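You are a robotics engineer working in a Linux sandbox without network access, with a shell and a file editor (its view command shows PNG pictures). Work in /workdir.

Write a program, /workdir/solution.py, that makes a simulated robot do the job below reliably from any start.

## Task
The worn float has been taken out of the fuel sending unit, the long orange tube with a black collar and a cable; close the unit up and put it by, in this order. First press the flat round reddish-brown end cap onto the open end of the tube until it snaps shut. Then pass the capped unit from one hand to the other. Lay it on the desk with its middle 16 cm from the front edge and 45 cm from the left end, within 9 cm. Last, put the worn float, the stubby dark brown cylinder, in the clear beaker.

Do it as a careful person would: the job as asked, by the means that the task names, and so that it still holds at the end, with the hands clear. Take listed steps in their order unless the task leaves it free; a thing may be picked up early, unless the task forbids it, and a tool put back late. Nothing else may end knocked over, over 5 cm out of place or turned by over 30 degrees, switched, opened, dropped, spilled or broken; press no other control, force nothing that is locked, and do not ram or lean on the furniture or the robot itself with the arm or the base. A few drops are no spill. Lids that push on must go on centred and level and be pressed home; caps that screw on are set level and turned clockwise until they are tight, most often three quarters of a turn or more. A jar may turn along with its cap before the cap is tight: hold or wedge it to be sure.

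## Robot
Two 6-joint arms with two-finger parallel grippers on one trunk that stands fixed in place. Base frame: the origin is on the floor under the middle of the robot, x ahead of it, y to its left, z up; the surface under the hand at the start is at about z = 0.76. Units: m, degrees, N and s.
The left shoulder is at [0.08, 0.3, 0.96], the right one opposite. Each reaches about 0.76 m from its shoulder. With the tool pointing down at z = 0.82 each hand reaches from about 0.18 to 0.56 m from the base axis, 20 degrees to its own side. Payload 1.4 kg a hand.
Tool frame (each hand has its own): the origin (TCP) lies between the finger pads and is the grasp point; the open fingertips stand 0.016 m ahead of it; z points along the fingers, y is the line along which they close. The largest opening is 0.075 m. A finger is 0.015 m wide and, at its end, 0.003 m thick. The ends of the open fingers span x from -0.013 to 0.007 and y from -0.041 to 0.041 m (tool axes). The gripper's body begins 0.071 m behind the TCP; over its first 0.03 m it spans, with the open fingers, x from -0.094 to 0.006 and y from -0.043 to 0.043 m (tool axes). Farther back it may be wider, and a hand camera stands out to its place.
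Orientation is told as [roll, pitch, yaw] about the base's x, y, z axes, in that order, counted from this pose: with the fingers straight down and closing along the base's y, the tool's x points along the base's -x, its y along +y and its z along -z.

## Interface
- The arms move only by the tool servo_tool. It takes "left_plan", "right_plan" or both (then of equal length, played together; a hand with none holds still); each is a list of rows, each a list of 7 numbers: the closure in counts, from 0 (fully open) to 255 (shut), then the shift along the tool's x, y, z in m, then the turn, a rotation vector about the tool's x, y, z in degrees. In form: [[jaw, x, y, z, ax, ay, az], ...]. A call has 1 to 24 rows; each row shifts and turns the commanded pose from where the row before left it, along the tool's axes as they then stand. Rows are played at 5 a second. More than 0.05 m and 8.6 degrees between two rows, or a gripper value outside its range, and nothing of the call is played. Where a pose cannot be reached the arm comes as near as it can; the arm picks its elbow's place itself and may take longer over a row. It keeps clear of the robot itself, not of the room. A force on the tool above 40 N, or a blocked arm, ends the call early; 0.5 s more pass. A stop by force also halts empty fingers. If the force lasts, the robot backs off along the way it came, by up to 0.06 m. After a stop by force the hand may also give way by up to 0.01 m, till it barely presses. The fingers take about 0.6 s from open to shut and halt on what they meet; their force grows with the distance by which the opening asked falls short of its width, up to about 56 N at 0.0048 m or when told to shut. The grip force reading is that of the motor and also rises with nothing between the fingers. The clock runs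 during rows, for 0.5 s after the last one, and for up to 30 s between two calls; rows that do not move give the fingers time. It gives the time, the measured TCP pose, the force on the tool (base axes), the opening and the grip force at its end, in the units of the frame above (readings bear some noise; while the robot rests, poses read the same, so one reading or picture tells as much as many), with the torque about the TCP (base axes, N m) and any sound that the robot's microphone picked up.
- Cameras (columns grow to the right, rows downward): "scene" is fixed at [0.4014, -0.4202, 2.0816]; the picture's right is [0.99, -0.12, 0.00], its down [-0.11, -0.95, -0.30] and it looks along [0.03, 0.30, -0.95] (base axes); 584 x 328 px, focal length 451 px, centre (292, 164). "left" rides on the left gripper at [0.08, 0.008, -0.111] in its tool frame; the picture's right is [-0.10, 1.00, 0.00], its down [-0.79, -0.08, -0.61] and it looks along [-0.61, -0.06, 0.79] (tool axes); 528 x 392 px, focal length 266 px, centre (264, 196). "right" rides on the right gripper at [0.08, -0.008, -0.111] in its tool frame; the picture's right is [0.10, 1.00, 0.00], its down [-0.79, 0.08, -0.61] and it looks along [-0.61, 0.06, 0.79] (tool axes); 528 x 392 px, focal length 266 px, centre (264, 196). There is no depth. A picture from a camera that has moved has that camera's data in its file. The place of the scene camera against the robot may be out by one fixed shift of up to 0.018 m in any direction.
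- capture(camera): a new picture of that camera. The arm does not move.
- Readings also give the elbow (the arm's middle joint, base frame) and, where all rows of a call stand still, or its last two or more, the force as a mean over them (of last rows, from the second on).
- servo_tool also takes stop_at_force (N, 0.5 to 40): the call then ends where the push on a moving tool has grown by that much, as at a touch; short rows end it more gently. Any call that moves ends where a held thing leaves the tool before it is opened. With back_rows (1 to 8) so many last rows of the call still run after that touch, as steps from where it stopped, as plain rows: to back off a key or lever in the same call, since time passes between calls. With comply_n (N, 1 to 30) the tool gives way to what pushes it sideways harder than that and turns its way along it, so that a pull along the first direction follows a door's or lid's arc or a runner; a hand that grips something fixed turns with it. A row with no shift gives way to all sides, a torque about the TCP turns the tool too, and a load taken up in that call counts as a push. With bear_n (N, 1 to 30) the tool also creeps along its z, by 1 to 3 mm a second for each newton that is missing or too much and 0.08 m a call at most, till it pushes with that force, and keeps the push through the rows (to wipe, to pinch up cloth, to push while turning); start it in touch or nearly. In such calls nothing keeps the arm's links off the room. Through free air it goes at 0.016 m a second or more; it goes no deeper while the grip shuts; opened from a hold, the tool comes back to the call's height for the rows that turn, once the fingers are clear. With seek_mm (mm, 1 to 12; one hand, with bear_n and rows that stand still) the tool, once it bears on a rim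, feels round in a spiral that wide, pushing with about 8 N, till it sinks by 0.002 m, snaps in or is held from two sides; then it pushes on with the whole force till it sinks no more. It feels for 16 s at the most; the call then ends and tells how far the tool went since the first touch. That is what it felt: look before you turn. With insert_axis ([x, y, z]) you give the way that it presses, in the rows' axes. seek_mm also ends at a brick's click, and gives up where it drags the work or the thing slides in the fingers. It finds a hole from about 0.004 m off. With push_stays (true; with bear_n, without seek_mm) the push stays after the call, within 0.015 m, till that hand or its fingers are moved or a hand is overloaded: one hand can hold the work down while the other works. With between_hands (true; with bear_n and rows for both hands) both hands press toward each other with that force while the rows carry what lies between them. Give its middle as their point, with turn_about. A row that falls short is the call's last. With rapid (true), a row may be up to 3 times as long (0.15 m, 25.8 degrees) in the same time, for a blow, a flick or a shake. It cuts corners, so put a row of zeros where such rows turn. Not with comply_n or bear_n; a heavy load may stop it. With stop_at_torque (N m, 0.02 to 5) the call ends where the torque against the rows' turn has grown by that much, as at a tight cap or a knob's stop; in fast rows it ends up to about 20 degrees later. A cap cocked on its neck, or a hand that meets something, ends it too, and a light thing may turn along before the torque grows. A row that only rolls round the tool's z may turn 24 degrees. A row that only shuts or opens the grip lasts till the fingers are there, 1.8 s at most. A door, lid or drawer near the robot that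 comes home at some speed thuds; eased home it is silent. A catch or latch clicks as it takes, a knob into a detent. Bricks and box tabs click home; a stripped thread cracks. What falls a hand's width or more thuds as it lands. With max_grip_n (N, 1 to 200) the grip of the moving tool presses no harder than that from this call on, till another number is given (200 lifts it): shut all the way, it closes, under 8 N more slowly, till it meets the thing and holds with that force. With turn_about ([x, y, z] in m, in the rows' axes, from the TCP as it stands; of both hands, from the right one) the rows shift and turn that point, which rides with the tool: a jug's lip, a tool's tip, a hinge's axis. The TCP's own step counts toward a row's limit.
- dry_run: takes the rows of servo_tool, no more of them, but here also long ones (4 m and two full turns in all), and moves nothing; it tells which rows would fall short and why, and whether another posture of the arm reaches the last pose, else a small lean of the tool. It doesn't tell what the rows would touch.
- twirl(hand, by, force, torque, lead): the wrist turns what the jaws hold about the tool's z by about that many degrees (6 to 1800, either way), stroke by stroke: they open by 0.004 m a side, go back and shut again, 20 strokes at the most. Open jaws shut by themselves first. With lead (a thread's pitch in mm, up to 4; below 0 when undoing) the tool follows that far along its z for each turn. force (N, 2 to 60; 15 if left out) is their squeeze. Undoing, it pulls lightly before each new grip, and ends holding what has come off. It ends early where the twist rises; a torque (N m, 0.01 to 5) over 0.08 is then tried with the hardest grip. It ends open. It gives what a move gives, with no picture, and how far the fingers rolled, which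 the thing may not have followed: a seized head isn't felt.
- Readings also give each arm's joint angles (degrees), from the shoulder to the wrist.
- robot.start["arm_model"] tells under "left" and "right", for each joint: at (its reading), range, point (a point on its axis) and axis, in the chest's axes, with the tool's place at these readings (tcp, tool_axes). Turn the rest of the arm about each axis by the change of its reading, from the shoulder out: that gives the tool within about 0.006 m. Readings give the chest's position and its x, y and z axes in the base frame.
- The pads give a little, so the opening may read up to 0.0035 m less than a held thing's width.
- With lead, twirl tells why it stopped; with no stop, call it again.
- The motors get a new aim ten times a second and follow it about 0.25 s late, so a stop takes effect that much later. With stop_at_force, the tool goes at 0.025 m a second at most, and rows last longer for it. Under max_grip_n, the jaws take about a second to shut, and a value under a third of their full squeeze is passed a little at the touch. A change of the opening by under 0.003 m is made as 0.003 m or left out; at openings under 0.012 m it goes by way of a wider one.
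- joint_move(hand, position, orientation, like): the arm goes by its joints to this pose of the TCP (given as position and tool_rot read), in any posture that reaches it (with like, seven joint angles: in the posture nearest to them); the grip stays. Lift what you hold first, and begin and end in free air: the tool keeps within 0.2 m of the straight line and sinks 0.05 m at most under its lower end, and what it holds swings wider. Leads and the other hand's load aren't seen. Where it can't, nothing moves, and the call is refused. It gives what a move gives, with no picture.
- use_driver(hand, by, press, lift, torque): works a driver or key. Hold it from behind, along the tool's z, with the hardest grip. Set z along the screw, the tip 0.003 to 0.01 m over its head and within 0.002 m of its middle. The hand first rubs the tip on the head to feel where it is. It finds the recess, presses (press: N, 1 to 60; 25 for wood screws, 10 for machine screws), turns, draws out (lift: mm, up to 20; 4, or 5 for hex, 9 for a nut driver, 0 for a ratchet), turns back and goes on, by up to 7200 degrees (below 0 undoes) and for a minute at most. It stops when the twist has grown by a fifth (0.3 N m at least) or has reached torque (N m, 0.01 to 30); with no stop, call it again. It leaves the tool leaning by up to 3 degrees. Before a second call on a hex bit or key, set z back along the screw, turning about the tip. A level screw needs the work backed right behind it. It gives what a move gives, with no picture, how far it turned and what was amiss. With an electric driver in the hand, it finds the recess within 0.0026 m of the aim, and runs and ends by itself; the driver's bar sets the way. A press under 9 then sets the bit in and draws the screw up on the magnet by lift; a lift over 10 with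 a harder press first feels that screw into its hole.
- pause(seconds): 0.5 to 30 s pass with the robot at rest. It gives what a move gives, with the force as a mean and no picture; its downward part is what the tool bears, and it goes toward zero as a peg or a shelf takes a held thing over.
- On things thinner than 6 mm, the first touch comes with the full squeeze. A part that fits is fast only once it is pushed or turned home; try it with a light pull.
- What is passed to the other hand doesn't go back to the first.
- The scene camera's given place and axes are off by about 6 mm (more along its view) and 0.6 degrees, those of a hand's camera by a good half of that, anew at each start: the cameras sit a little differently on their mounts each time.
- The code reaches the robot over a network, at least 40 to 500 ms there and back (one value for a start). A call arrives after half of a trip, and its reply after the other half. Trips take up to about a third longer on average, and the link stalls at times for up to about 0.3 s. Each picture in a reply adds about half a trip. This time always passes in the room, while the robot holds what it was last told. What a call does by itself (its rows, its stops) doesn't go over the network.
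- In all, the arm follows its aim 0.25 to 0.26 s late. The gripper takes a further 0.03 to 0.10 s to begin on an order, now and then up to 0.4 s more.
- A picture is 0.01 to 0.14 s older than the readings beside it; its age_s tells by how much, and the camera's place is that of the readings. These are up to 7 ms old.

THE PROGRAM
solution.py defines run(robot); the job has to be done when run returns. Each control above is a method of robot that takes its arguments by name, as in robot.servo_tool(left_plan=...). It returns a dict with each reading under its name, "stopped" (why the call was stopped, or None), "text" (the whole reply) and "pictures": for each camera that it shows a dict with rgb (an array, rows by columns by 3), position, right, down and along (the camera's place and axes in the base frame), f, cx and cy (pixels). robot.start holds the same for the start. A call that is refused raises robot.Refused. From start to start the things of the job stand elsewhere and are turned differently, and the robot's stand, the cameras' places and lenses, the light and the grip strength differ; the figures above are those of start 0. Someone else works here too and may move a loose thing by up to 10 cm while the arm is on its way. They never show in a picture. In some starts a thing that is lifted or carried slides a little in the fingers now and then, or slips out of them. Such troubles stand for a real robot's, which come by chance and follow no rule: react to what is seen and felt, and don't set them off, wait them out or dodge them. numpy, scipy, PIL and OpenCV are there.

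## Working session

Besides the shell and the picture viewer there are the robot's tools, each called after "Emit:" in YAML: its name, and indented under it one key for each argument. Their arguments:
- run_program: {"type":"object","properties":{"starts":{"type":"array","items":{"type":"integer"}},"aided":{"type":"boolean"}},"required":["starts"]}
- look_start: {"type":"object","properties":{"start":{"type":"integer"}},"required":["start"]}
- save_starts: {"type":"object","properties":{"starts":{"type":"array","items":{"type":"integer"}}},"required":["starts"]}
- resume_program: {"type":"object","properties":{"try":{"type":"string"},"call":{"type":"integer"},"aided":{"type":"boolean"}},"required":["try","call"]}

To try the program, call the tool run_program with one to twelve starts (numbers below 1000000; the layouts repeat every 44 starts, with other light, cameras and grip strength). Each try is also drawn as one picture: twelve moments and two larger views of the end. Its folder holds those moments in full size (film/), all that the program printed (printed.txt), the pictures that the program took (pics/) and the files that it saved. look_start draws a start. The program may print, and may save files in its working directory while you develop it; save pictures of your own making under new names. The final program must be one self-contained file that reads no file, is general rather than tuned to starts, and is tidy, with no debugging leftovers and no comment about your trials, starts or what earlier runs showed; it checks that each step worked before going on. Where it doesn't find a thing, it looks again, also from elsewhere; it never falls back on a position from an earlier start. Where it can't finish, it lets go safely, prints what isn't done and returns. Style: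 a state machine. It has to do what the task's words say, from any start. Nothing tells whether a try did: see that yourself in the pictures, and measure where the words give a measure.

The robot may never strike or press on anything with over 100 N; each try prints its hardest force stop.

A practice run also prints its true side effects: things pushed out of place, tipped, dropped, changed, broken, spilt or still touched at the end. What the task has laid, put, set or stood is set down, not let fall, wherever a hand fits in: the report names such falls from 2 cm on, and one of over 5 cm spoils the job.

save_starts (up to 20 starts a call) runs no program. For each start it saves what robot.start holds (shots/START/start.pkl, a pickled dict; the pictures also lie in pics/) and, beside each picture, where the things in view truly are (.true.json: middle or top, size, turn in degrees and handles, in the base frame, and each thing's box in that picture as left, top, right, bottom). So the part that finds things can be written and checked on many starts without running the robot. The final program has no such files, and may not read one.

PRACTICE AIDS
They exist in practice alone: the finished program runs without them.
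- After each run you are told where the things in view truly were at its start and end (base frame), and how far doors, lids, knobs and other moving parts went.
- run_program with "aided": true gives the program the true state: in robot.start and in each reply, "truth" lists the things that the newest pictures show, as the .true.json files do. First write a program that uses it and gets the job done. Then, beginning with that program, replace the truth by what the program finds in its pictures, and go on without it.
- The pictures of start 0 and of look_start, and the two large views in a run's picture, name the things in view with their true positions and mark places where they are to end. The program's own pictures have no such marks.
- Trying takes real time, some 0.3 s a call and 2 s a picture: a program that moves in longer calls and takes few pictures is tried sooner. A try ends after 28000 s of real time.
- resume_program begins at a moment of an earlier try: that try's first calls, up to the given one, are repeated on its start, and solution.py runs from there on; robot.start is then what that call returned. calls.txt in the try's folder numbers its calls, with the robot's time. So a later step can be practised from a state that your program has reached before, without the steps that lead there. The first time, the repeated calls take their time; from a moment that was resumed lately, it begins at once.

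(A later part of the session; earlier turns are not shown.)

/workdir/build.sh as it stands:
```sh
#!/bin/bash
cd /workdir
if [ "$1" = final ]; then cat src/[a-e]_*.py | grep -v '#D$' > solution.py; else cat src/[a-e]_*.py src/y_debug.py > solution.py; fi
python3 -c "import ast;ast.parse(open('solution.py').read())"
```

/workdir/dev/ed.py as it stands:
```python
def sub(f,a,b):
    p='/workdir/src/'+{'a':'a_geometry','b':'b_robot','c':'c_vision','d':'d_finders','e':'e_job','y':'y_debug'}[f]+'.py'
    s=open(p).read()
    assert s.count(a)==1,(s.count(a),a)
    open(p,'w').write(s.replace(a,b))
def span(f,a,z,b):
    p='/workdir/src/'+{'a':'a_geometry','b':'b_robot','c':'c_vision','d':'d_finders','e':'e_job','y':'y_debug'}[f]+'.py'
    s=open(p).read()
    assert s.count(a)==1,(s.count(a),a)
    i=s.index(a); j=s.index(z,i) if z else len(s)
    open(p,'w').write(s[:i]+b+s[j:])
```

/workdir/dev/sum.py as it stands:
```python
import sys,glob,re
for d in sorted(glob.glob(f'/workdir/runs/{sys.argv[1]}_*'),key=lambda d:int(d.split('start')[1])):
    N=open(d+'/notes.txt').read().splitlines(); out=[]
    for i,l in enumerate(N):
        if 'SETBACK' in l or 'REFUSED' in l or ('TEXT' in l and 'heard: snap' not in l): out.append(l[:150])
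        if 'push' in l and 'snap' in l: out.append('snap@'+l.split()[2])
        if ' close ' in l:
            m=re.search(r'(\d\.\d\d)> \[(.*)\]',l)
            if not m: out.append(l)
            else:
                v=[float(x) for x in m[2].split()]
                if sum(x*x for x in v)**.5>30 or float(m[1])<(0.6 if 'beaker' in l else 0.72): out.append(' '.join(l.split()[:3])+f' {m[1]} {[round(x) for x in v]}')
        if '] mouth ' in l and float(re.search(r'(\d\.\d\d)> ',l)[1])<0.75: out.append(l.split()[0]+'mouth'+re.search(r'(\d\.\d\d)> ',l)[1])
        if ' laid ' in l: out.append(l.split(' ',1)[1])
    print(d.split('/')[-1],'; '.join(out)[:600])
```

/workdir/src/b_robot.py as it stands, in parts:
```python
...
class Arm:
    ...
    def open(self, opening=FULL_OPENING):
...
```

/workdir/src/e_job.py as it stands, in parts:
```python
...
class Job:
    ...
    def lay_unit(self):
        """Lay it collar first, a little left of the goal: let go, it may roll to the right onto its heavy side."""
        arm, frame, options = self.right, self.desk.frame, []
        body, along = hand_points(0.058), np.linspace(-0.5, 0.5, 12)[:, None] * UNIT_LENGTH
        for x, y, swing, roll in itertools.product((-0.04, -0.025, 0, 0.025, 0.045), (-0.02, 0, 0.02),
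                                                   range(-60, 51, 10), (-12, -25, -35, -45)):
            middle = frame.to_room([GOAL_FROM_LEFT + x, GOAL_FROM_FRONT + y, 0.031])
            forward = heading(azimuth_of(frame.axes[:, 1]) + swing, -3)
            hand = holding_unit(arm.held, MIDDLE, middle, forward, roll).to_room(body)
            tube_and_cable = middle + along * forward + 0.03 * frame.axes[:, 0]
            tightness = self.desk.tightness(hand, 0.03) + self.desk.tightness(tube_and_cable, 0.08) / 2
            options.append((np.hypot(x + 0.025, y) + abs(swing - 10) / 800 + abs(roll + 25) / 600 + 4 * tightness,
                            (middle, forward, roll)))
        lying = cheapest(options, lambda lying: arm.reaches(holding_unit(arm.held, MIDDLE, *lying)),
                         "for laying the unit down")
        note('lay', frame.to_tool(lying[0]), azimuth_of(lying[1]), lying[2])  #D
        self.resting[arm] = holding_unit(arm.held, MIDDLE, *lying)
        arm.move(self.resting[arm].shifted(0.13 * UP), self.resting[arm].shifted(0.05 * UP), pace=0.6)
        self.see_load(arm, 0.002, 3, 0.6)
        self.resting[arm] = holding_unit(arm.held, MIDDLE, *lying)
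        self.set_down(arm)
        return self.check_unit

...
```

View /workdir/runs/059_start273/film.png

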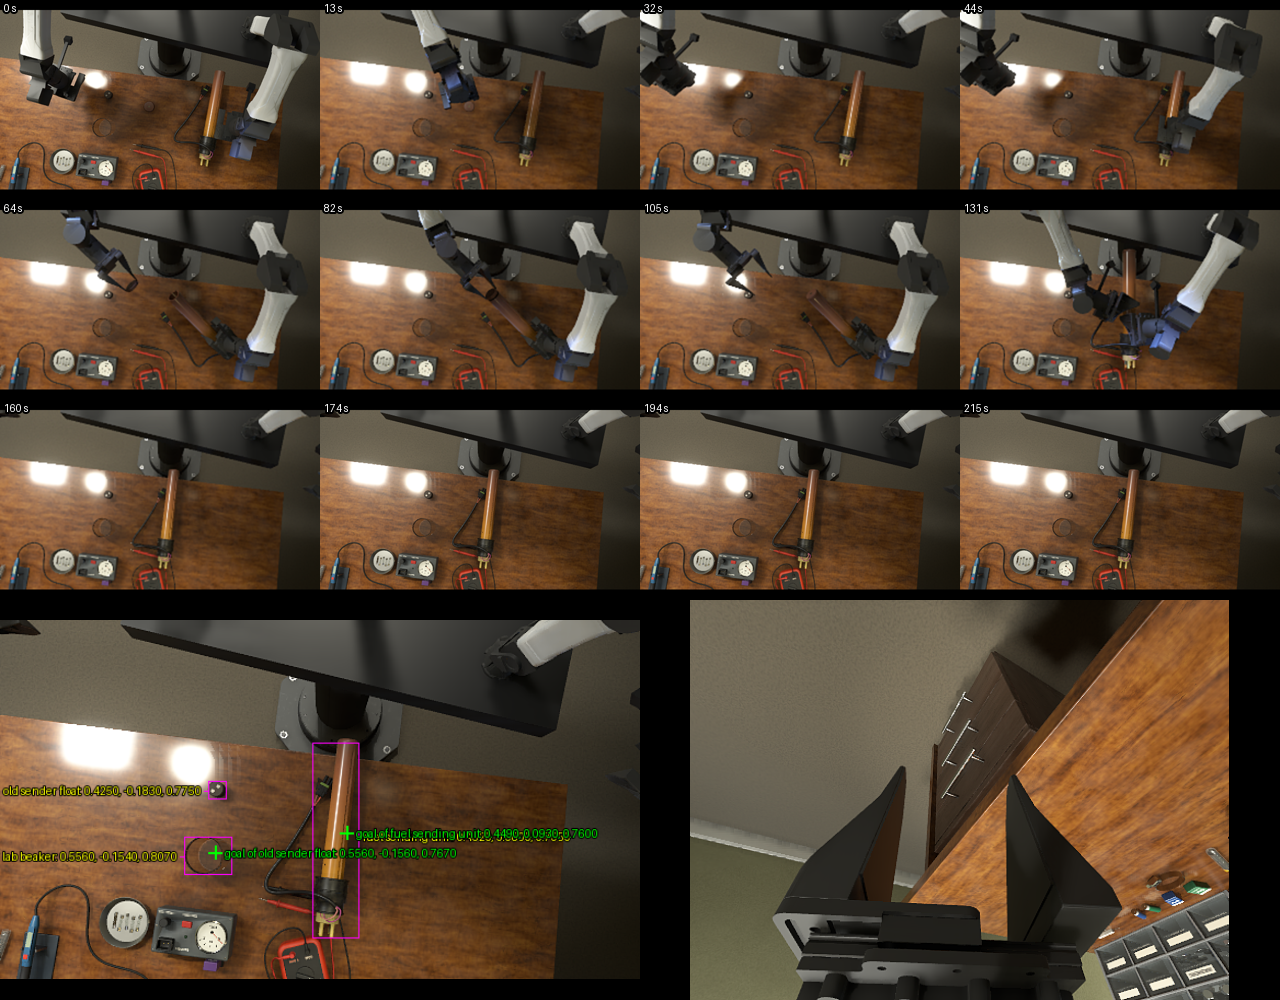

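```bash
cd /workdir && for d in runs/05[3467]_*; do echo $(basename $d) $(grep -h '\] lay ' $d/notes.txt | head -1 | cut -d' ' -f2-) $(grep -h ' laid ' $d/notes.txt | cut -d' ' -f2-); done; cat > /tmp/a.py <<'EOF'
import glob,cv2,numpy as np
T=[]
for d in sorted(glob.glob('/workdir/runs/05[78]_*')):
    f=sorted(glob.glob(d+'/pics/*_scene.png'))[-1]; im=cv2.imread(f); im=cv2.resize(im,None,fx=.66,fy=.66,interpolation=cv2.INTER_AREA)
    cv2.putText(im,d[-3:],(2,12),0,.45,(0,255,0)); T.append(im)
cv2.imwrite('/workdir/v/m.png',np.vstack([np.hstack(T[i:i+4]) for i in range(0,24,4)]))
EOF
python3 /tmp/a.py
```

```text
053_start241
053_start242
053_start243
053_start244
053_start245
053_start246
053_start247
053_start248
053_start249
053_start250
053_start251
053_start252
054_start242 lay [0.425 0.16 0.031] -2.0 -25 laid [-21.7 13.1 36. ] laid [-21.9 13. 36.4]
054_start244 lay [0.425 0.16 0.031] 16.5 -25 laid [ 6.7 -5.5 34.9] laid [ 6.8 -5.4 34.9]
054_start249 lay [0.425 0.16 0.031] 6.0 -25 laid [14.9 10.7 32.2] laid [21.6 10.5 35.6]
054_start253 lay [0.425 0.16 0.031] 6.0 -25 laid [ 3.8 -8.1 31.8] laid [ 3.5 -8.1 32. ]
054_start254 lay [0.425 0.16 0.031] 3.5 -25 laid [ 7. 7.2 32.9] laid [ 6.9 7.2 33.3]
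054_start255 lay [0.425 0.16 0.031] 10.5 -25 laid [-13.1 -6.4 29.9] laid [-13.1 -6.4 30. ]
054_start256 lay [0.425 0.16 0.031] 13.0 -25 laid [-7.9 5.5 32.2] laid [-8.2 5.5 32.6]
054_start257 lay [0.425 0.16 0.031] 5.0 -25 laid [13.5 -5.1 35. ] laid [13.5 -5.1 34.8]
054_start258 lay [0.425 0.16 0.031] 6.5 -25 laid [ 3.4 -20.2 31.1] laid [ 3.5 -20.2 31. ]
054_start259 lay [0.425 0.16 0.031] 3.0 -25 laid [-0.5 44. 30.4] laid [-0.4 44.1 30.3]
054_start260 lay [0.425 0.16 0.031] 16.0 -25 laid [-3.7 -0.4 34.8] laid [-6.6 -1.9 35.3]
054_start261 lay [0.425 0.16 0.031] 6.5 -25 laid [-3.8 3.8 33.6] laid [-3.8 3.8 33.8]
056_start259 lay [0.425 0.16 0.031] 3.0 -25 laid [-1.8 16.3 31.9] laid [-1.9 16.3 31.9]
056_start303 lay [0.425 0.16 0.031] 4.5 -25 laid [ 1.2 6.8 32.6] laid [ 1.1 6.8 32.8]
056_start347 lay [0.425 0.16 0.031] 3.0 -25 laid [ -3.4 -12.2 30.1] laid [ -3.5 -12.2 30.1]
056_start391 lay [0.425 0.16 0.031] 4.0 -25 laid [-10.7 17.9 35.6] laid [-10.8 17.9 35.6]
056_start435 lay [0.425 0.16 0.031] 4.0 -25 laid [14.6 20.9 29.9] laid [14.7 20.9 30. ]
057_start262 lay [0.425 0.16 0.031] 8.0 -25 laid [ 8.5 -9.1 31.2] laid [ 8.5 -9.1 31.1]
057_start263 lay [0.425 0.16 0.031] 11.0 -25 laid [-1.6 -1.5 29.9] laid [-1.6 -1.5 29.8]
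057_start264 lay [0.425 0.16 0.031] 3.5 -25 laid [ 5.9 13.3 32.7] laid [ 5.9 13.3 32.7]
057_start265 lay [0.425 0.16 0.031] 6.5 -25 laid [-19.6 -16.6 31.4] laid [-19.5 -16.6 31.3]
057_start266 lay [0.425 0.16 0.031] 4.5 -25 laid [-2.7 24. 35.5] laid [-2.7 24. 35.5]
057_start267 lay [0.425 0.16 0.031] -8.5 -25 laid [17.5 -2.3 32.1] laid [18.6 5.8 31. ]
057_start268 lay [0.425 0.16 0.031] 12.5 -25 laid [ 7.7 8.8 31.9] laid [ 7.5 8.8 32. ]
057_start269 lay [0.425 0.16 0.031] 13.5 -25 laid [ 15.6 -15.3 30.9] laid [ 15.5 -15.3 30.9]
057_start270 lay [0.425 0.16 0.031] 13.0 -25 laid [ 7.6 8.8 31.9] laid [ 7.7 8.8 31.8]
057_start271 lay [0.425 0.16 0.031] 14.0 -25 laid [-11.5 29.8 30.2] laid [-11.6 29.8 30.6]
057_start391 lay [0.425 0.16 0.031] 4.0 -25 laid [-2.4 14.1 35.7] laid [-2.3 14.1 35.5]
057_start479 lay [0.425 0.16 0.031] 3.5 -25 laid [-0.3 -2.7 34.3] laid [-0.3 -2.7 34.2]grep: runs/053_start241/notes.txt: No such file or directory
grep: runs/053_start241/notes.txt: No such file or directory
grep: runs/053_start242/notes.txt: No such file or directory
grep: runs/053_start242/notes.txt: No such file or directory
grep: runs/053_start243/notes.txt: No such file or directory
grep: runs/053_start243/notes.txt: No such file or directory
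grep: runs/053_start244/notes.txt: No such file or directory
grep: runs/053_start244/notes.txt: No such file or directory
grep: runs/053_start245/notes.txt: No such file or directory
grep: runs/053_start245/notes.txt: No such file or directory
grep: runs/053_start246/notes.txt: No such file or directory
grep: runs/053_start246/notes.txt: No such file or directory
grep: runs/053_start247/notes.txt: No such file or directory
grep: runs/053_start247/notes.txt: No such file or directory
grep: runs/053_start248/notes.txt: No such file or directory
grep: runs/053_start248/notes.txt: No such file or directory
grep: runs/053_start249/notes.txt: No such file or directory
grep: runs/053_start249/notes.txt: No such file or directory
grep: runs/053_start250/notes.txt: No such file or directory
grep: runs/053_start250/notes.txt: No such file or directory
grep: runs/053_start251/notes.txt: No such file or directory
grep: runs/053_start251/notes.txt: No such file or directory
grep: runs/053_start252/notes.txt: No such file or directory
grep: runs/053_start252/notes.txt: No such file or directory
```

View /workdir/v/m.png

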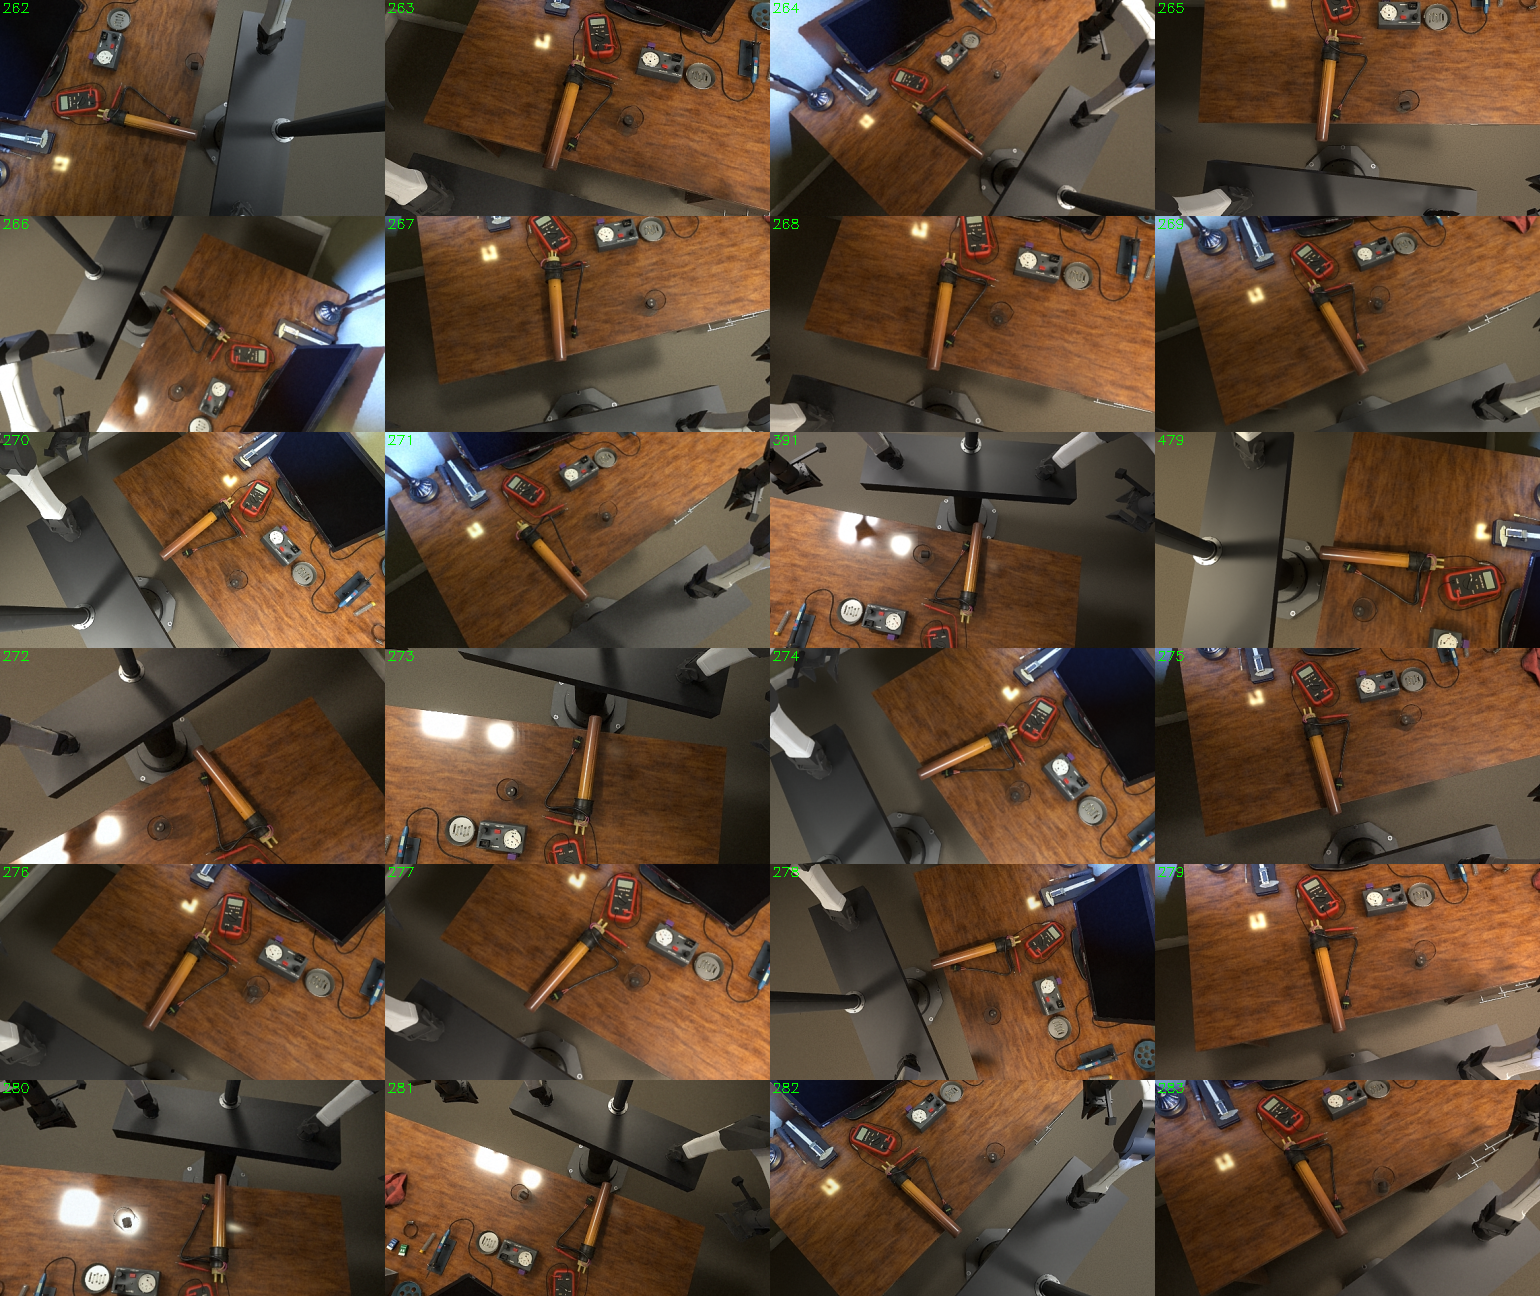

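```bash
cd /workdir && cat > /tmp/e.py <<'EOF'
exec(open('/workdir/dev/ed.py').read())
sub('e','''        """Lay it collar first, a little left of the goal: let go, it may roll to the right onto its heavy side."""''',
'''        """Lay it aslant, with the collar on the bare left part of the desk, and a little left of the goal: let go,
        it may roll to the right onto its heavy side."""''')
sub('e','''((-0.04, -0.025, 0, 0.025, 0.045), (-0.02, 0, 0.02),
                                                   range(-60, 51, 10), (-12, -25, -35, -45)):''',
'''((-0.04, -0.03, 0, 0.025, 0.045), (-0.025, -0.01, 0.015),
                                                   range(-55, 56, 10), (-12, -25, -35, -45)):''')
sub('e','''            options.append((np.hypot(x + 0.025, y) + abs(swing - 10) / 800 + abs(roll + 25) / 600 + 4 * tightness,
                            (middle, forward, roll)))''',
'''            cost = np.hypot(x + 0.03, y + 0.01) + abs(swing - 35) / 700 + abs(roll + 25) / 600 + 4 * tightness
            options.append((cost, (middle, forward, roll)))''')
EOF
python3 /tmp/e.py && ./build.sh
```

```text
(no output)
```

Emit:
run_program:
  starts: [273,391,269,277,265,262,263,274,278,283,267,259]

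```text
start 273: the program ran to its end; ended at 190 s after 142 calls; force stops 0; side effects: none; picture: runs/060_start273/film.png
truly, at the start (base frame, m): fuel sending unit middle [0.413, 0.247, 0.794], turned -152.0 degrees; desk front top [0.461, -0.258, 0.76], turned -83.0 degrees; old sender float middle [0.425, -0.183, 0.775], turned -126.0 degrees; lab beaker middle [0.556, -0.154, 0.807], turned -113.0 degrees; sender connector middle [0.321, 0.196, 0.767], turned 74.0 degrees; sender cable middle [0.484, 0.172, 0.782]; connector latch middle [0.305, 0.184, 0.767], turned to -0.0 degrees (shut 0.0, open 14.0); sender end cap middle [0.431, -0.01, 0.765], turned -83.0 degrees; fuse holder cap middle [0.698, -0.201, 0.821], turned -83.0 degrees; tester switch middle [0.693, -0.16, 0.814], turned to -10.0 degrees (shut -10.0, open 10.0); test probe middle [0.592, 0.022, 0.768], turned 115.0 degrees; one amp fuse middle [0.724, -0.266, 0.767], turned -88.0 degrees; five amp fuse middle [0.727, -0.29, 0.767], turned -78.0 degrees; fuse dish middle [0.727, -0.291, 0.77], turned -83.0 degrees; smoked five amp fuse middle [0.73, -0.313, 0.767], turned -83.0 degrees; one amp fuse middle [0.73, -0.277, 0.767], turned -83.0 degrees
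truly, at the end (base frame, m): fuel sending unit middle [0.44, 0.096, 0.794], turned 137.0 degrees; desk front top [0.461, -0.258, 0.76], turned -83.0 degrees; old sender float middle [0.559, -0.149, 0.779], turned -94.0 degrees; lab beaker middle [0.555, -0.155, 0.807], turned -113.0 degrees
truly, parts that move: connector latch turns from 0 (shut) to 14 (open) degrees: -0 at the start, -0 to -0 on the way, -0 at the end; tester switch turns from -10 (shut) to 10 (open) degrees: -10 at the start, -10 to -10 on the way, -10 at the end; multimeter dial turns from 0 (shut) to 135 (open) degrees: 0 at the start, 0 to 0 on the way, 0 at the end

start 391: the program ran to its end; ended at 300 s after 152 calls; force stops 0; side effects: none; picture: runs/060_start391/film.png
truly, at the start (base frame, m): fuel sending unit middle [0.48, 0.184, 0.794], turned -166.0 degrees; desk front top [0.408, -0.318, 0.76], turned -97.0 degrees; old sender float middle [0.315, -0.107, 0.775], turned -4.0 degrees; lab beaker middle [0.431, -0.145, 0.807], turned 176.0 degrees; sender connector middle [0.378, 0.156, 0.767], turned 60.0 degrees; connector latch middle [0.36, 0.148, 0.767], turned to -0.0 degrees (shut 0.0, open 14.0); fuse holder cap middle [0.652, -0.318, 0.821], turned -97.0 degrees; sender end cap middle [0.437, -0.07, 0.765], turned -97.0 degrees; sender cable middle [0.531, 0.095, 0.782]; tester switch middle [0.656, -0.278, 0.814], turned to -10.0 degrees (shut -10.0, open 10.0); fuel gauge tester middle [0.686, -0.27, 0.795], turned -97.0 degrees; one amp fuse middle [0.662, -0.387, 0.767], turned -102.0 degrees; fuse dish middle [0.659, -0.412, 0.77], turned -97.0 degrees; smoked five amp fuse middle [0.656, -0.435, 0.767], turned -97.0 degrees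; test probe middle [0.601, -0.077, 0.768], turned 101.0 degrees; test probe middle [0.625, -0.088, 0.768], turned 97.0 degrees
truly, at the end (base frame, m): fuel sending unit middle [0.478, 0.045, 0.795], turned 138.0 degrees; desk front top [0.408, -0.318, 0.76], turned -97.0 degrees; old sender float middle [0.436, -0.153, 0.78], turned -53.0 degrees; lab beaker middle [0.431, -0.145, 0.807], turned 176.0 degrees
truly, parts that move: connector latch turns from 0 (shut) to 14 (open) degrees: -0 at the start, -0 to -0 on the way, -0 at the end; tester switch turns from -10 (shut) to 10 (open) degrees: -10 at the start, -10 to -10 on the way, -10 at the end; multimeter dial turns from 0 (shut) to 135 (open) degrees: 0 at the start, 0 to 0 on the way, 0 at the end

start 269: the program ran to its end; ended at 183 s after 140 calls; force stops 0; side effects: none; picture: runs/060_start269/film.png
truly, at the start (base frame, m): fuel sending unit middle [0.439, 0.209, 0.794], turned -155.0 degrees; desk front top [0.463, -0.297, 0.76], turned -86.0 degrees; old sender float middle [0.385, -0.128, 0.775], turned 131.0 degrees; lab beaker middle [0.513, -0.143, 0.807], turned 41.0 degrees; sender connector middle [0.345, 0.162, 0.767], turned 71.0 degrees; connector latch middle [0.328, 0.152, 0.767], turned to -0.0 degrees (shut 0.0, open 14.0); sender cable middle [0.506, 0.131, 0.782]; sender end cap middle [0.444, -0.048, 0.765], turned -86.0 degrees; fuse holder cap middle [0.702, -0.252, 0.821], turned -86.0 degrees; tester switch middle [0.699, -0.211, 0.814], turned to -10.0 degrees (shut -10.0, open 10.0); fuel gauge tester middle [0.727, -0.198, 0.795], turned -86.0 degrees; fuse dish middle [0.727, -0.343, 0.77], turned -86.0 degrees; test probe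 middle [0.607, -0.024, 0.768], turned 112.0 degrees; test probe middle [0.633, -0.031, 0.768], turned 108.0 degrees; tester battery middle [0.766, -0.15, 0.796], turned -86.0 degrees; black lead plug middle [0.7, 0.023, 0.797], turned -66.0 degrees
truly, at the end (base frame, m): fuel sending unit middle [0.478, 0.047, 0.795], turned 140.0 degrees; desk front top [0.463, -0.297, 0.76], turned -86.0 degrees; old sender float middle [0.509, -0.145, 0.779], turned 122.0 degrees; lab beaker middle [0.513, -0.143, 0.807], turned 41.0 degrees
truly, parts that move: connector latch turns from 0 (shut) to 14 (open) degrees: -0 at the start, -0 to -0 on the way, -0 at the end; tester switch turns from -10 (shut) to 10 (open) degrees: -10 at the start, -10 to -10 on the way, -10 at the end; multimeter dial turns from 0 (shut) to 135 (open) degrees: 0 at the start, 0 to 0 on the way, 0 at the end; fuel gauge needle turns from 0 (shut) to 100 (open) degrees: -0 at the start, -0 to -0 on the way, -0 at the end; caliper slider slides from 0 (shut) to 150 (open) mm: 0 at the start, 0 to 0 on the way, 0 at the end; keyboard tray slides from 0 (shut) to 280 (open) mm: 0 at the start, 0 to 0 on the way, 0 at the end

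start 277: the program ran to its end; ended at 229 s after 134 calls; force stops 0; side effects: none; picture: runs/060_start277/film.png
truly, at the start (base frame, m): fuel sending unit middle [0.449, 0.238, 0.794], turned -158.0 degrees; desk front top [0.447, -0.269, 0.76], turned -89.0 degrees; old sender float middle [0.356, -0.021, 0.775], turned 41.0 degrees; lab beaker middle [0.533, -0.137, 0.807], turned -144.0 degrees; sender connector middle [0.352, 0.195, 0.767], turned 68.0 degrees; connector latch middle [0.335, 0.186, 0.767], turned to -0.0 degrees (shut 0.0, open 14.0); sender cable middle [0.512, 0.156, 0.782]; fuse holder cap middle [0.689, -0.236, 0.821], turned -89.0 degrees; sender end cap middle [0.441, -0.02, 0.765], turned -89.0 degrees; tester switch middle [0.688, -0.195, 0.814], turned to -10.0 degrees (shut -10.0, open 10.0); fuse dish middle [0.709, -0.328, 0.77], turned -89.0 degrees; one amp fuse middle [0.712, -0.315, 0.767], turned -89.0 degrees; smoked five amp fuse middle [0.709, -0.351, 0.767], turned -89.0 degrees; fuel gauge tester middle [0.716, -0.183, 0.795], turned -89.0 degrees; test probe middle [0.605, -0.004, 0.768], turned 109.0 degrees; test probe middle [0.631, -0.012, 0.768], turned 105.0 degrees
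truly, at the end (base frame, m): fuel sending unit middle [0.468, 0.102, 0.795], turned -168.0 degrees; desk front top [0.447, -0.269, 0.76], turned -89.0 degrees; old sender float middle [0.523, -0.151, 0.779], turned 23.0 degrees; lab beaker middle [0.533, -0.138, 0.807], turned -144.0 degrees
truly, parts that move: connector latch turns from 0 (shut) to 14 (open) degrees: -0 at the start, -0 to -0 on the way, -0 at the end; tester switch turns from -10 (shut) to 10 (open) degrees: -10 at the start, -10 to -10 on the way, -10 at the end; multimeter dial turns from 0 (shut) to 135 (open) degrees: 0 at the start, 0 to 0 on the way, 0 at the end; fuel gauge needle turns from 0 (shut) to 100 (open) degrees: -0 at the start, -0 to -0 on the way, -0 at the end

start 265: the program ran to its end; ended at 251 s after 153 calls; force stops 0; side effects: none; picture: runs/060_start265/film.png
truly, at the start (base frame, m): fuel sending unit middle [0.453, 0.257, 0.794], turned -153.0 degrees; desk front top [0.491, -0.248, 0.76], turned -84.0 degrees; old sender float middle [0.39, -0.015, 0.775], turned 118.0 degrees; lab beaker middle [0.429, -0.192, 0.807], turned -131.0 degrees; sender connector middle [0.36, 0.208, 0.767], turned 73.0 degrees; connector latch middle [0.344, 0.197, 0.767], turned to -0.0 degrees (shut 0.0, open 14.0); sender cable middle [0.522, 0.181, 0.782]; sender end cap middle [0.465, 0.0, 0.765], turned -84.0 degrees; keyboard tray middle [0.567, -0.12, 0.648], slid to 0.0 (shut 0.0, open 0.28); fuse holder cap middle [0.729, -0.196, 0.821], turned -84.0 degrees; tester switch middle [0.725, -0.155, 0.814], turned to -10.0 degrees (shut -10.0, open 10.0); test probe middle [0.627, 0.029, 0.768], turned 114.0 degrees; one amp fuse middle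 [0.754, -0.261, 0.767], turned -89.0 degrees; fuse dish middle [0.756, -0.286, 0.77], turned -84.0 degrees; smoked five amp fuse middle [0.758, -0.309, 0.767], turned -84.0 degrees; test probe middle [0.653, 0.023, 0.768], turned 109.0 degrees
truly, at the end (base frame, m): fuel sending unit middle [0.468, 0.101, 0.794], turned -166.0 degrees; desk front top [0.491, -0.248, 0.76], turned -84.0 degrees; old sender float middle [0.423, -0.188, 0.779], turned 161.0 degrees; lab beaker middle [0.427, -0.191, 0.807], turned -132.0 degrees
truly, parts that move: connector latch turns from 0 (shut) to 14 (open) degrees: -0 at the start, -0 to -0 on the way, -0 at the end; keyboard tray slides from 0 (shut) to 280 (open) mm: 0 at the start, 0 to 0 on the way, 0 at the end; tester switch turns from -10 (shut) to 10 (open) degrees: -10 at the start, -10 to -10 on the way, -10 at the end; multimeter dial turns from 0 (shut) to 135 (open) degrees: 0 at the start, 0 to 0 on the way, 0 at the end; fuel gauge needle turns from 0 (shut) to 100 (open) degrees: -0 at the start, -0 to -0 on the way, -0 at the end

start 262: the program ran to its end; ended at 186 s after 148 calls; force stops 0; side effects: none; picture: runs/060_start262/film.png
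truly, at the start (base frame, m): fuel sending unit middle [0.44, 0.229, 0.794], turned -162.0 degrees; desk front top [0.406, -0.276, 0.76], turned -92.0 degrees; old sender float middle [0.32, -0.086, 0.775], turned -85.0 degrees; lab beaker middle [0.314, -0.2, 0.807], turned 77.0 degrees; sender connector middle [0.341, 0.194, 0.767], turned 64.0 degrees; connector latch middle [0.324, 0.185, 0.767], turned to -0.0 degrees (shut 0.0, open 14.0); sender cable middle [0.498, 0.144, 0.782]; fuse holder cap middle [0.648, -0.259, 0.821], turned -92.0 degrees; tester switch middle [0.65, -0.218, 0.814], turned to -10.0 degrees (shut -10.0, open 10.0); fuse dish middle [0.663, -0.352, 0.77], turned -92.0 degrees; sender end cap middle [0.416, -0.027, 0.765], turned -92.0 degrees; fuel gauge tester middle [0.679, -0.208, 0.795], turned -92.0 degrees; test probe middle [0.58, -0.022, 0.768], turned 105.0 degrees; tester battery middle [0.723, -0.165, 0.796], turned -92.0 degrees; test probe middle [0.605, -0.031, 0.768], turned 101.0 degrees; black lead plug middle [0.678, 0.014, 0.797], turned -72.0 degrees
truly, at the end (base frame, m): fuel sending unit middle [0.454, 0.064, 0.795], turned 145.0 degrees; desk front top [0.406, -0.276, 0.76], turned -92.0 degrees; old sender float middle [0.325, -0.2, 0.779], turned 98.0 degrees; lab beaker middle [0.315, -0.201, 0.807], turned 77.0 degrees
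truly, parts that move: connector latch turns from 0 (shut) to 14 (open) degrees: -0 at the start, -0 to -0 on the way, -0 at the end; tester switch turns from -10 (shut) to 10 (open) degrees: -10 at the start, -10 to -10 on the way, -10 at the end; keyboard tray slides from 0 (shut) to 280 (open) mm: 0 at the start, 0 to 0 on the way, 0 at the end; multimeter dial turns from 0 (shut) to 135 (open) degrees: 0 at the start, 0 to 0 on the way, 0 at the end; caliper slider slides from 0 (shut) to 150 (open) mm: 0 at the start, 0 to 0 on the way, 0 at the end; fuel gauge needle turns from 0 (shut) to 100 (open) degrees: -0 at the start, -0 to -0 on the way, -0 at the end

start 263: the program ran to its end; ended at 193 s after 142 calls; force stops 0; side effects: none; picture: runs/060_start263/film.png
truly, at the start (base frame, m): fuel sending unit middle [0.414, 0.215, 0.794], turned -159.0 degrees; desk front top [0.405, -0.292, 0.76], turned -90.0 degrees; old sender float middle [0.327, -0.079, 0.775], turned -1.0 degrees; lab beaker middle [0.43, -0.146, 0.807], turned 177.0 degrees; sender connector middle [0.317, 0.174, 0.767], turned 67.0 degrees; connector latch middle [0.3, 0.165, 0.767], turned to -0.0 degrees (shut 0.0, open 14.0); sender cable middle [0.476, 0.133, 0.782]; fuse holder cap middle [0.646, -0.262, 0.821], turned -90.0 degrees; tester switch middle [0.646, -0.221, 0.814], turned to -10.0 degrees (shut -10.0, open 10.0); sender end cap middle [0.403, -0.042, 0.765], turned -90.0 degrees; one amp fuse middle [0.665, -0.33, 0.767], turned -95.0 degrees; five amp fuse middle [0.665, -0.354, 0.767], turned -85.0 degrees; fuse dish middle [0.665, -0.355, 0.77], turned -90.0 degrees; fuel gauge tester middle [0.674, -0.21, 0.795], turned -90.0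 degrees; one amp fuse middle [0.669, -0.342, 0.767], turned -90.0 degrees; smoked five amp fuse middle [0.665, -0.378, 0.767], turned -90.0 degrees
truly, at the end (base frame, m): fuel sending unit middle [0.426, 0.076, 0.795], turned 138.0 degrees; desk front top [0.405, -0.292, 0.76], turned -90.0 degrees; old sender float middle [0.435, -0.143, 0.779], turned -17.0 degrees; lab beaker middle [0.43, -0.146, 0.807], turned 177.0 degrees
truly, parts that move: connector latch turns from 0 (shut) to 14 (open) degrees: -0 at the start, -0 to -0 on the way, -0 at the end; tester switch turns from -10 (shut) to 10 (open) degrees: -10 at the start, -10 to -10 on the way, -10 at the end; multimeter dial turns from 0 (shut) to 135 (open) degrees: 0 at the start, 0 to 0 on the way, 0 at the end; caliper slider slides from 0 (shut) to 150 (open) mm: 0 at the start, 0 to 0 on the way, 0 at the end

start 274: the program ran to its end; ended at 230 s after 142 calls; force stops 0; side effects: none; picture: runs/060_start274/film.png
truly, at the start (base frame, m): fuel sending unit middle [0.487, 0.268, 0.794], turned -154.0 degrees; desk front top [0.517, -0.238, 0.76], turned -85.0 degrees; old sender float middle [0.447, -0.087, 0.775], turned 124.0 degrees; lab beaker middle [0.587, -0.1, 0.807], turned 106.0 degrees; sender connector middle [0.393, 0.22, 0.767], turned 72.0 degrees; connector latch middle [0.377, 0.209, 0.767], turned to -0.0 degrees (shut 0.0, open 14.0); sender cable middle [0.555, 0.191, 0.782]; sender end cap middle [0.496, 0.011, 0.765], turned -85.0 degrees; keyboard tray middle [0.596, -0.111, 0.648], slid to 0.0 (shut 0.0, open 0.28); fuse holder cap middle [0.756, -0.19, 0.821], turned -85.0 degrees; test probe middle [0.658, 0.037, 0.768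], turned 113.0 degrees; tester switch middle [0.752, -0.149, 0.814], turned to -10.0 degrees (shut -10.0, open 10.0); five amp fuse middle [0.781, -0.28, 0.767], turned -80.0 degrees; one amp fuse middle [0.779, -0.256, 0.767], turned -90.0 degrees; fuse dish middle [0.782, -0.281, 0.77], turned -85.0 degrees; smoked five amp fuse middle [0.783, -0.303, 0.767], turned -85.0 degrees
truly, at the end (base frame, m): fuel sending unit middle [0.519, 0.124, 0.795], turned 165.0 degrees; desk front top [0.517, -0.238, 0.76], turned -85.0 degrees; old sender float middle [0.573, -0.102, 0.779], turned 106.0 degrees; lab beaker middle [0.587, -0.1, 0.807], turned 106.0 degrees; sender end cap middle [0.324, 0.144, 0.78], turned -94.0 degrees
truly, parts that move: connector latch turns from 0 (shut) to 14 (open) degrees: -0 at the start, -0 to -0 on the way, -0 at the end; keyboard tray slides from 0 (shut) to 280 (open) mm: 0 at the start, 0 to 0 on the way, 0 at the end; tester switch turns from -10 (shut) to 10 (open) degrees: -10 at the start, -10 to -10 on the way, -10 at the end; multimeter dial turns from 0 (shut) to 135 (open) degrees: 0 at the start, 0 to 0 on the way, 0 at the end

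start 278: the program ran to its end; ended at 178 s after 140 calls; force stops 0; side effects: none; picture: runs/060_start278/film.png
truly, at the start (base frame, m): fuel sending unit middle [0.486, 0.15, 0.794], turned -166.0 degrees; desk front top [0.414, -0.352, 0.76], turned -97.0 degrees; old sender float middle [0.355, -0.121, 0.775], turned -58.0 degrees; lab beaker middle [0.423, -0.272, 0.807], turned -75.0 degrees; sender connector middle [0.384, 0.122, 0.767], turned 60.0 degrees; connector latch middle [0.366, 0.114, 0.767], turned to -0.0 degrees (shut 0.0, open 14.0); sender end cap middle [0.442, -0.104, 0.765], turned -97.0 degrees; fuse holder cap middle [0.657, -0.352, 0.821], turned -97.0 degrees; tester switch middle [0.662, -0.312, 0.814], turned to -10.0 degrees (shut -10.0, open 10.0); sender cable middle [0.537, 0.06, 0.782]; fuel gauge tester middle [0.692, -0.304, 0.795], turned -97.0 degrees; test probe middle [0.606, -0.111, 0.768], turned 101.0 degrees; test probe middle [0.631, -0.122, 0.768], turned 97.0 degrees; fuse dish middle [0.664, -0.447, 0.77], turned -97.0 degrees; tester battery middle [0.739, -0.264, 0.796], turned -97.0 degrees; red lead plug middle [0.721, -0.116, 0.797], turned -77.0 degrees
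truly, at the end (base frame, m): fuel sending unit middle [0.485, 0.005, 0.795], turned -168.0 degrees; desk front top [0.414, -0.352, 0.76], turned -97.0 degrees; old sender float middle [0.412, -0.269, 0.779], turned -74.0 degrees; lab beaker middle [0.423, -0.272, 0.807], turned -75.0 degrees
truly, parts that move: connector latch turns from 0 (shut) to 14 (open) degrees: -0 at the start, -0 to -0 on the way, -0 at the end; tester switch turns from -10 (shut) to 10 (open) degrees: -10 at the start, -10 to -10 on the way, -10 at the end; multimeter dial turns from 0 (shut) to 135 (open) degrees: 0 at the start, 0 to 0 on the way, 0 at the end; fuel gauge needle turns from 0 (shut) to 100 (open) degrees: -0 at the start, -0 to -0 on the way, -0 at the end

start 283: the program ran to its end; ended at 178 s after 141 calls; force stops 0; side effects: none; picture: runs/060_start283/film.png
truly, at the start (base frame, m): fuel sending unit middle [0.51, 0.195, 0.794], turned -165.0 degrees; desk front top [0.445, -0.308, 0.76], turned -96.0 degrees; old sender float middle [0.544, -0.116, 0.775], turned 165.0 degrees; lab beaker middle [0.367, -0.165, 0.807], turned 159.0 degrees; sender connector middle [0.409, 0.165, 0.767], turned 61.0 degrees; connector latch middle [0.391, 0.158, 0.767], turned to -0.0 degrees (shut 0.0, open 14.0); sender cable middle [0.562, 0.106, 0.782]; sender end cap middle [0.47, -0.059, 0.765], turned -96.0 degrees; fuse holder cap middle [0.688, -0.305, 0.821], turned -96.0 degrees; tester switch middle [0.693, -0.264, 0.814], turned to -10.0 degrees (shut -10.0, open 10.0); fuel gauge tester middle [0.722, -0.256, 0.795], turned -96.0 degrees; fuse dish middle [0.697, -0.399, 0.77], turned -96.0 degrees; smoked five amp fuse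 middle [0.695, -0.422, 0.767], turned -96.0 degrees; test probe middle [0.634, -0.064, 0.768], turned 102.0 degrees; test probe middle [0.659, -0.076, 0.768], turned 98.0 degrees; tester battery middle [0.769, -0.216, 0.796], turned -96.0 degrees
truly, at the end (base frame, m): fuel sending unit middle [0.499, 0.05, 0.795], turned 145.0 degrees; desk front top [0.445, -0.308, 0.76], turned -96.0 degrees; old sender float middle [0.364, -0.172, 0.78], turned -107.0 degrees; lab beaker middle [0.366, -0.164, 0.807], turned 158.0 degrees
truly, parts that move: connector latch turns from 0 (shut) to 14 (open) degrees: -0 at the start, -0 to -0 on the way, -0 at the end; tester switch turns from -10 (shut) to 10 (open) degrees: -10 at the start, -10 to -10 on the way, -10 at the end; multimeter dial turns from 0 (shut) to 135 (open) degrees: 0 at the start, 0 to 0 on the way, 0 at the end; fuel gauge needle turns from 0 (shut) to 100 (open) degrees: -0 at the start, -0 to -0 on the way, -0 at the end; keyboard tray slides from 0 (shut) to 280 (open) mm: 0 at the start, 0 to 0 on the way, 0 at the end

start 267: the program ran to its end; ended at 223 s after 139 calls; force stops 0; side effects: none; picture: runs/060_start267/film.png
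truly, at the start (base frame, m): fuel sending unit middle [0.503, 0.167, 0.794], turned -158.0 degrees; old sender float middle [0.387, -0.075, 0.775], turned -41.0 degrees; lab beaker middle [0.474, -0.313, 0.807], turned -90.0 degrees; sender connector middle [0.406, 0.125, 0.767], turned 68.0 degrees; connector latch middle [0.389, 0.116, 0.767], turned to -0.0 degrees (shut 0.0, open 14.0); sender end cap middle [0.493, -0.09, 0.765], turned -89.0 degrees; sender cable middle [0.565, 0.085, 0.782]; fuse holder cap middle [0.739, -0.308, 0.821], turned -89.0 degrees; tester switch middle [0.738, -0.268, 0.814], turned to -10.0 degrees (shut -10.0, open 10.0); test probe middle [0.657, -0.076, 0.768], turned 109.0 degrees; fuel gauge tester middle [0.766, -0.256, 0.795], turned -89.0 degrees; test probe middle [0.683, -0.084, 0.768], turned 104.0 degrees; fuse dish middle [0.758, -0.401, 0.77], turned -89.0 degrees; smoked five amp fuse middle [0.759, -0.424, 0.767], turned -89.0 degrees; tester battery middle [0.808, -0.21, 0.796], turned -89.0 degrees
truly, at the end (base frame, m): fuel sending unit middle [0.529, -0.007, 0.796], turned 173.0 degrees; desk front top [0.497, -0.34, 0.76], turned -89.0 degrees; old sender float middle [0.47, -0.306, 0.779], turned -95.0 degrees; lab beaker middle [0.474, -0.313, 0.807], turned -90.0 degrees
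truly, parts that move: connector latch turns from 0 (shut) to 14 (open) degrees: -0 at the start, -0 to -0 on the way, -0 at the end; tester switch turns from -10 (shut) to 10 (open) degrees: -10 at the start, -10 to -10 on the way, -10 at the end; multimeter dial turns from 0 (shut) to 135 (open) degrees: 0 at the start, 0 to 0 on the way, 0 at the end

start 259: the program ran to its end; ended at 260 s after 166 calls; force stops 0; side effects: none; picture: runs/060_start259/film.png
truly, at the start (base frame, m): fuel sending unit middle [0.48, 0.184, 0.794], turned -166.0 degrees; desk front top [0.408, -0.318, 0.76], turned -97.0 degrees; old sender float middle [0.315, -0.107, 0.775], turned -4.0 degrees; lab beaker middle [0.431, -0.145, 0.807], turned 176.0 degrees; sender connector middle [0.378, 0.156, 0.767], turned 60.0 degrees; connector latch middle [0.36, 0.148, 0.767], turned to -0.0 degrees (shut 0.0, open 14.0); sender end cap middle [0.437, -0.07, 0.765], turned -97.0 degrees; sender cable middle [0.531, 0.095, 0.782]; tester switch middle [0.656, -0.278, 0.814], turned to -10.0 degrees (shut -10.0, open 10.0); fuel gauge tester middle [0.686, -0.27, 0.795], turned -97.0 degrees; one amp fuse middle [0.662, -0.387, 0.767], turned -102.0 degrees; fuse dish middle [0.659, -0.412, 0.77], turned -97.0 degrees; smoked five amp fuse middle [0.656, -0.435, 0.767], turned -97.0 degrees; test probe middle [0.601, -0.077, 0.768], turned 101.0 degrees; test probe middle [0.625, -0.088, 0.768], turned 97.0 degrees; tester battery middle [0.733, -0.23, 0.796], turned -97.0 degrees
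truly, at the end (base frame, m): fuel sending unit middle [0.469, 0.038, 0.794], turned -159.0 degrees; desk front top [0.408, -0.318, 0.76], turned -97.0 degrees; old sender float middle [0.435, -0.133, 0.779], turned -5.0 degrees; lab beaker middle [0.43, -0.146, 0.807], turned 177.0 degrees
truly, parts that move: connector latch turns from 0 (shut) to 14 (open) degrees: -0 at the start, -0 to -0 on the way, -0 at the end; tester switch turns from -10 (shut) to 10 (open) degrees: -10 at the start, -10 to -10 on the way, -10 at the end; multimeter dial turns from 0 (shut) to 135 (open) degrees: 0 at the start, 0 to 0 on the way, 0 at the end; keyboard tray slides from 0 (shut) to 280 (open) mm: 0 at the start, 0 to 0 on the way, 0 at the end
```

```bash
cd /workdir && python3 dev/sum.py 060; for d in runs/060_*; do echo $(basename $d) $(grep -h '\] lay ' $d/notes.txt | head -1 | cut -d' ' -f2-); done; cat > dev/ends.py <<'EOF'
import glob,cv2,numpy as np,sys
T=[]
for d in sorted(glob.glob(f'/workdir/runs/{sys.argv[1]}_*')):
    f=sorted(glob.glob(d+'/pics/*_scene.png'))[-1]; im=cv2.imread(f); im=cv2.resize(im,None,fx=.85,fy=.85,interpolation=cv2.INTER_AREA)
    im=((im/255)**.8*255).astype(np.uint8)
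    cv2.putText(im,d[-3:],(2,12),0,.45,(0,255,0)); T.append(im)
while len(T)%3: T.append(T[0]*0)
cv2.imwrite('/workdir/v/m.png',np.vstack([np.hstack(T[i:i+3]) for i in range(0,len(T),3)]))
EOF
python3 dev/ends.py 060
```

```text
060_start259 [14] close cap None None; [22] close cap None None; snap@15; laid [-14.2 14.9 32. ]; laid [-14.3 14.9 32. ]
060_start262 snap@18; laid [ 0.3 -7.5 33.3]; laid [ 0.4 -7.5 33.2]
060_start263 snap@15; laid [-2.3 15. 29.3]; laid [-2.3 15. 29.4]
060_start265 [45]mouth0.71; [47]mouth0.67; snap@15; laid [-17.1 -0.7 31.8]; laid [-17.2 -0.7 31.8]
060_start267 snap@18; laid [ 3.7 -10.1 32.2]; laid [ 3.8 -10.1 32.1]
060_start269 snap@18; laid [ 9.2 -2.8 32.6]; laid [ 9.3 -2.8 32.5]
060_start273 snap@18; laid [-8.5 6.1 34.2]; laid [-8.4 6.2 33.6]
060_start274 snap@18; laid [ 2. 18.7 31.3]; laid [ 2. 18.7 31.4]
060_start277 snap@18; laid [ 1. 25.3 30.9]; laid [ 0.8 25.2 31.1]
060_start278 [45]mouth0.67; snap@18; laid [ 5.3 21.9 33.7]; laid [ 5.2 21.9 33.8]
060_start283 snap@18; laid [-9.9 16.9 30.8]; [106] close float 0.94 [31, 2, 1]; laid [-9.8 16.9 30.5]
060_start391 [49]mouth0.73; snap@15; laid [ 3. 16.7 35.2]; [115] close float None None; [119] close float None None; laid [ 3. 16.7 35.1]
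060_start259 lay [0.42 0.15 0.031] 8.0 -25
060_start262 lay [0.42 0.15 0.031] 23.0 -25
060_start263 lay [0.41 0.15 0.031] 26.0 -25
060_start265 lay [0.42 0.15 0.031] 11.5 -25
060_start267 lay [0.41 0.15 0.031] -3.5 -25
060_start269 lay [0.41 0.15 0.031] 38.5 -25
060_start273 lay [0.42 0.15 0.031] 42.5 -25
060_start274 lay [0.42 0.15 0.031] 10.5 -25
060_start277 lay [0.41 0.15 0.031] 6.5 -25
060_start278 lay [0.41 0.15 0.031] 8.0 -25
060_start283 lay [0.41 0.15 0.031] 29.5 -25
060_start391 lay [0.42 0.15 0.031] 29.0 -25
```

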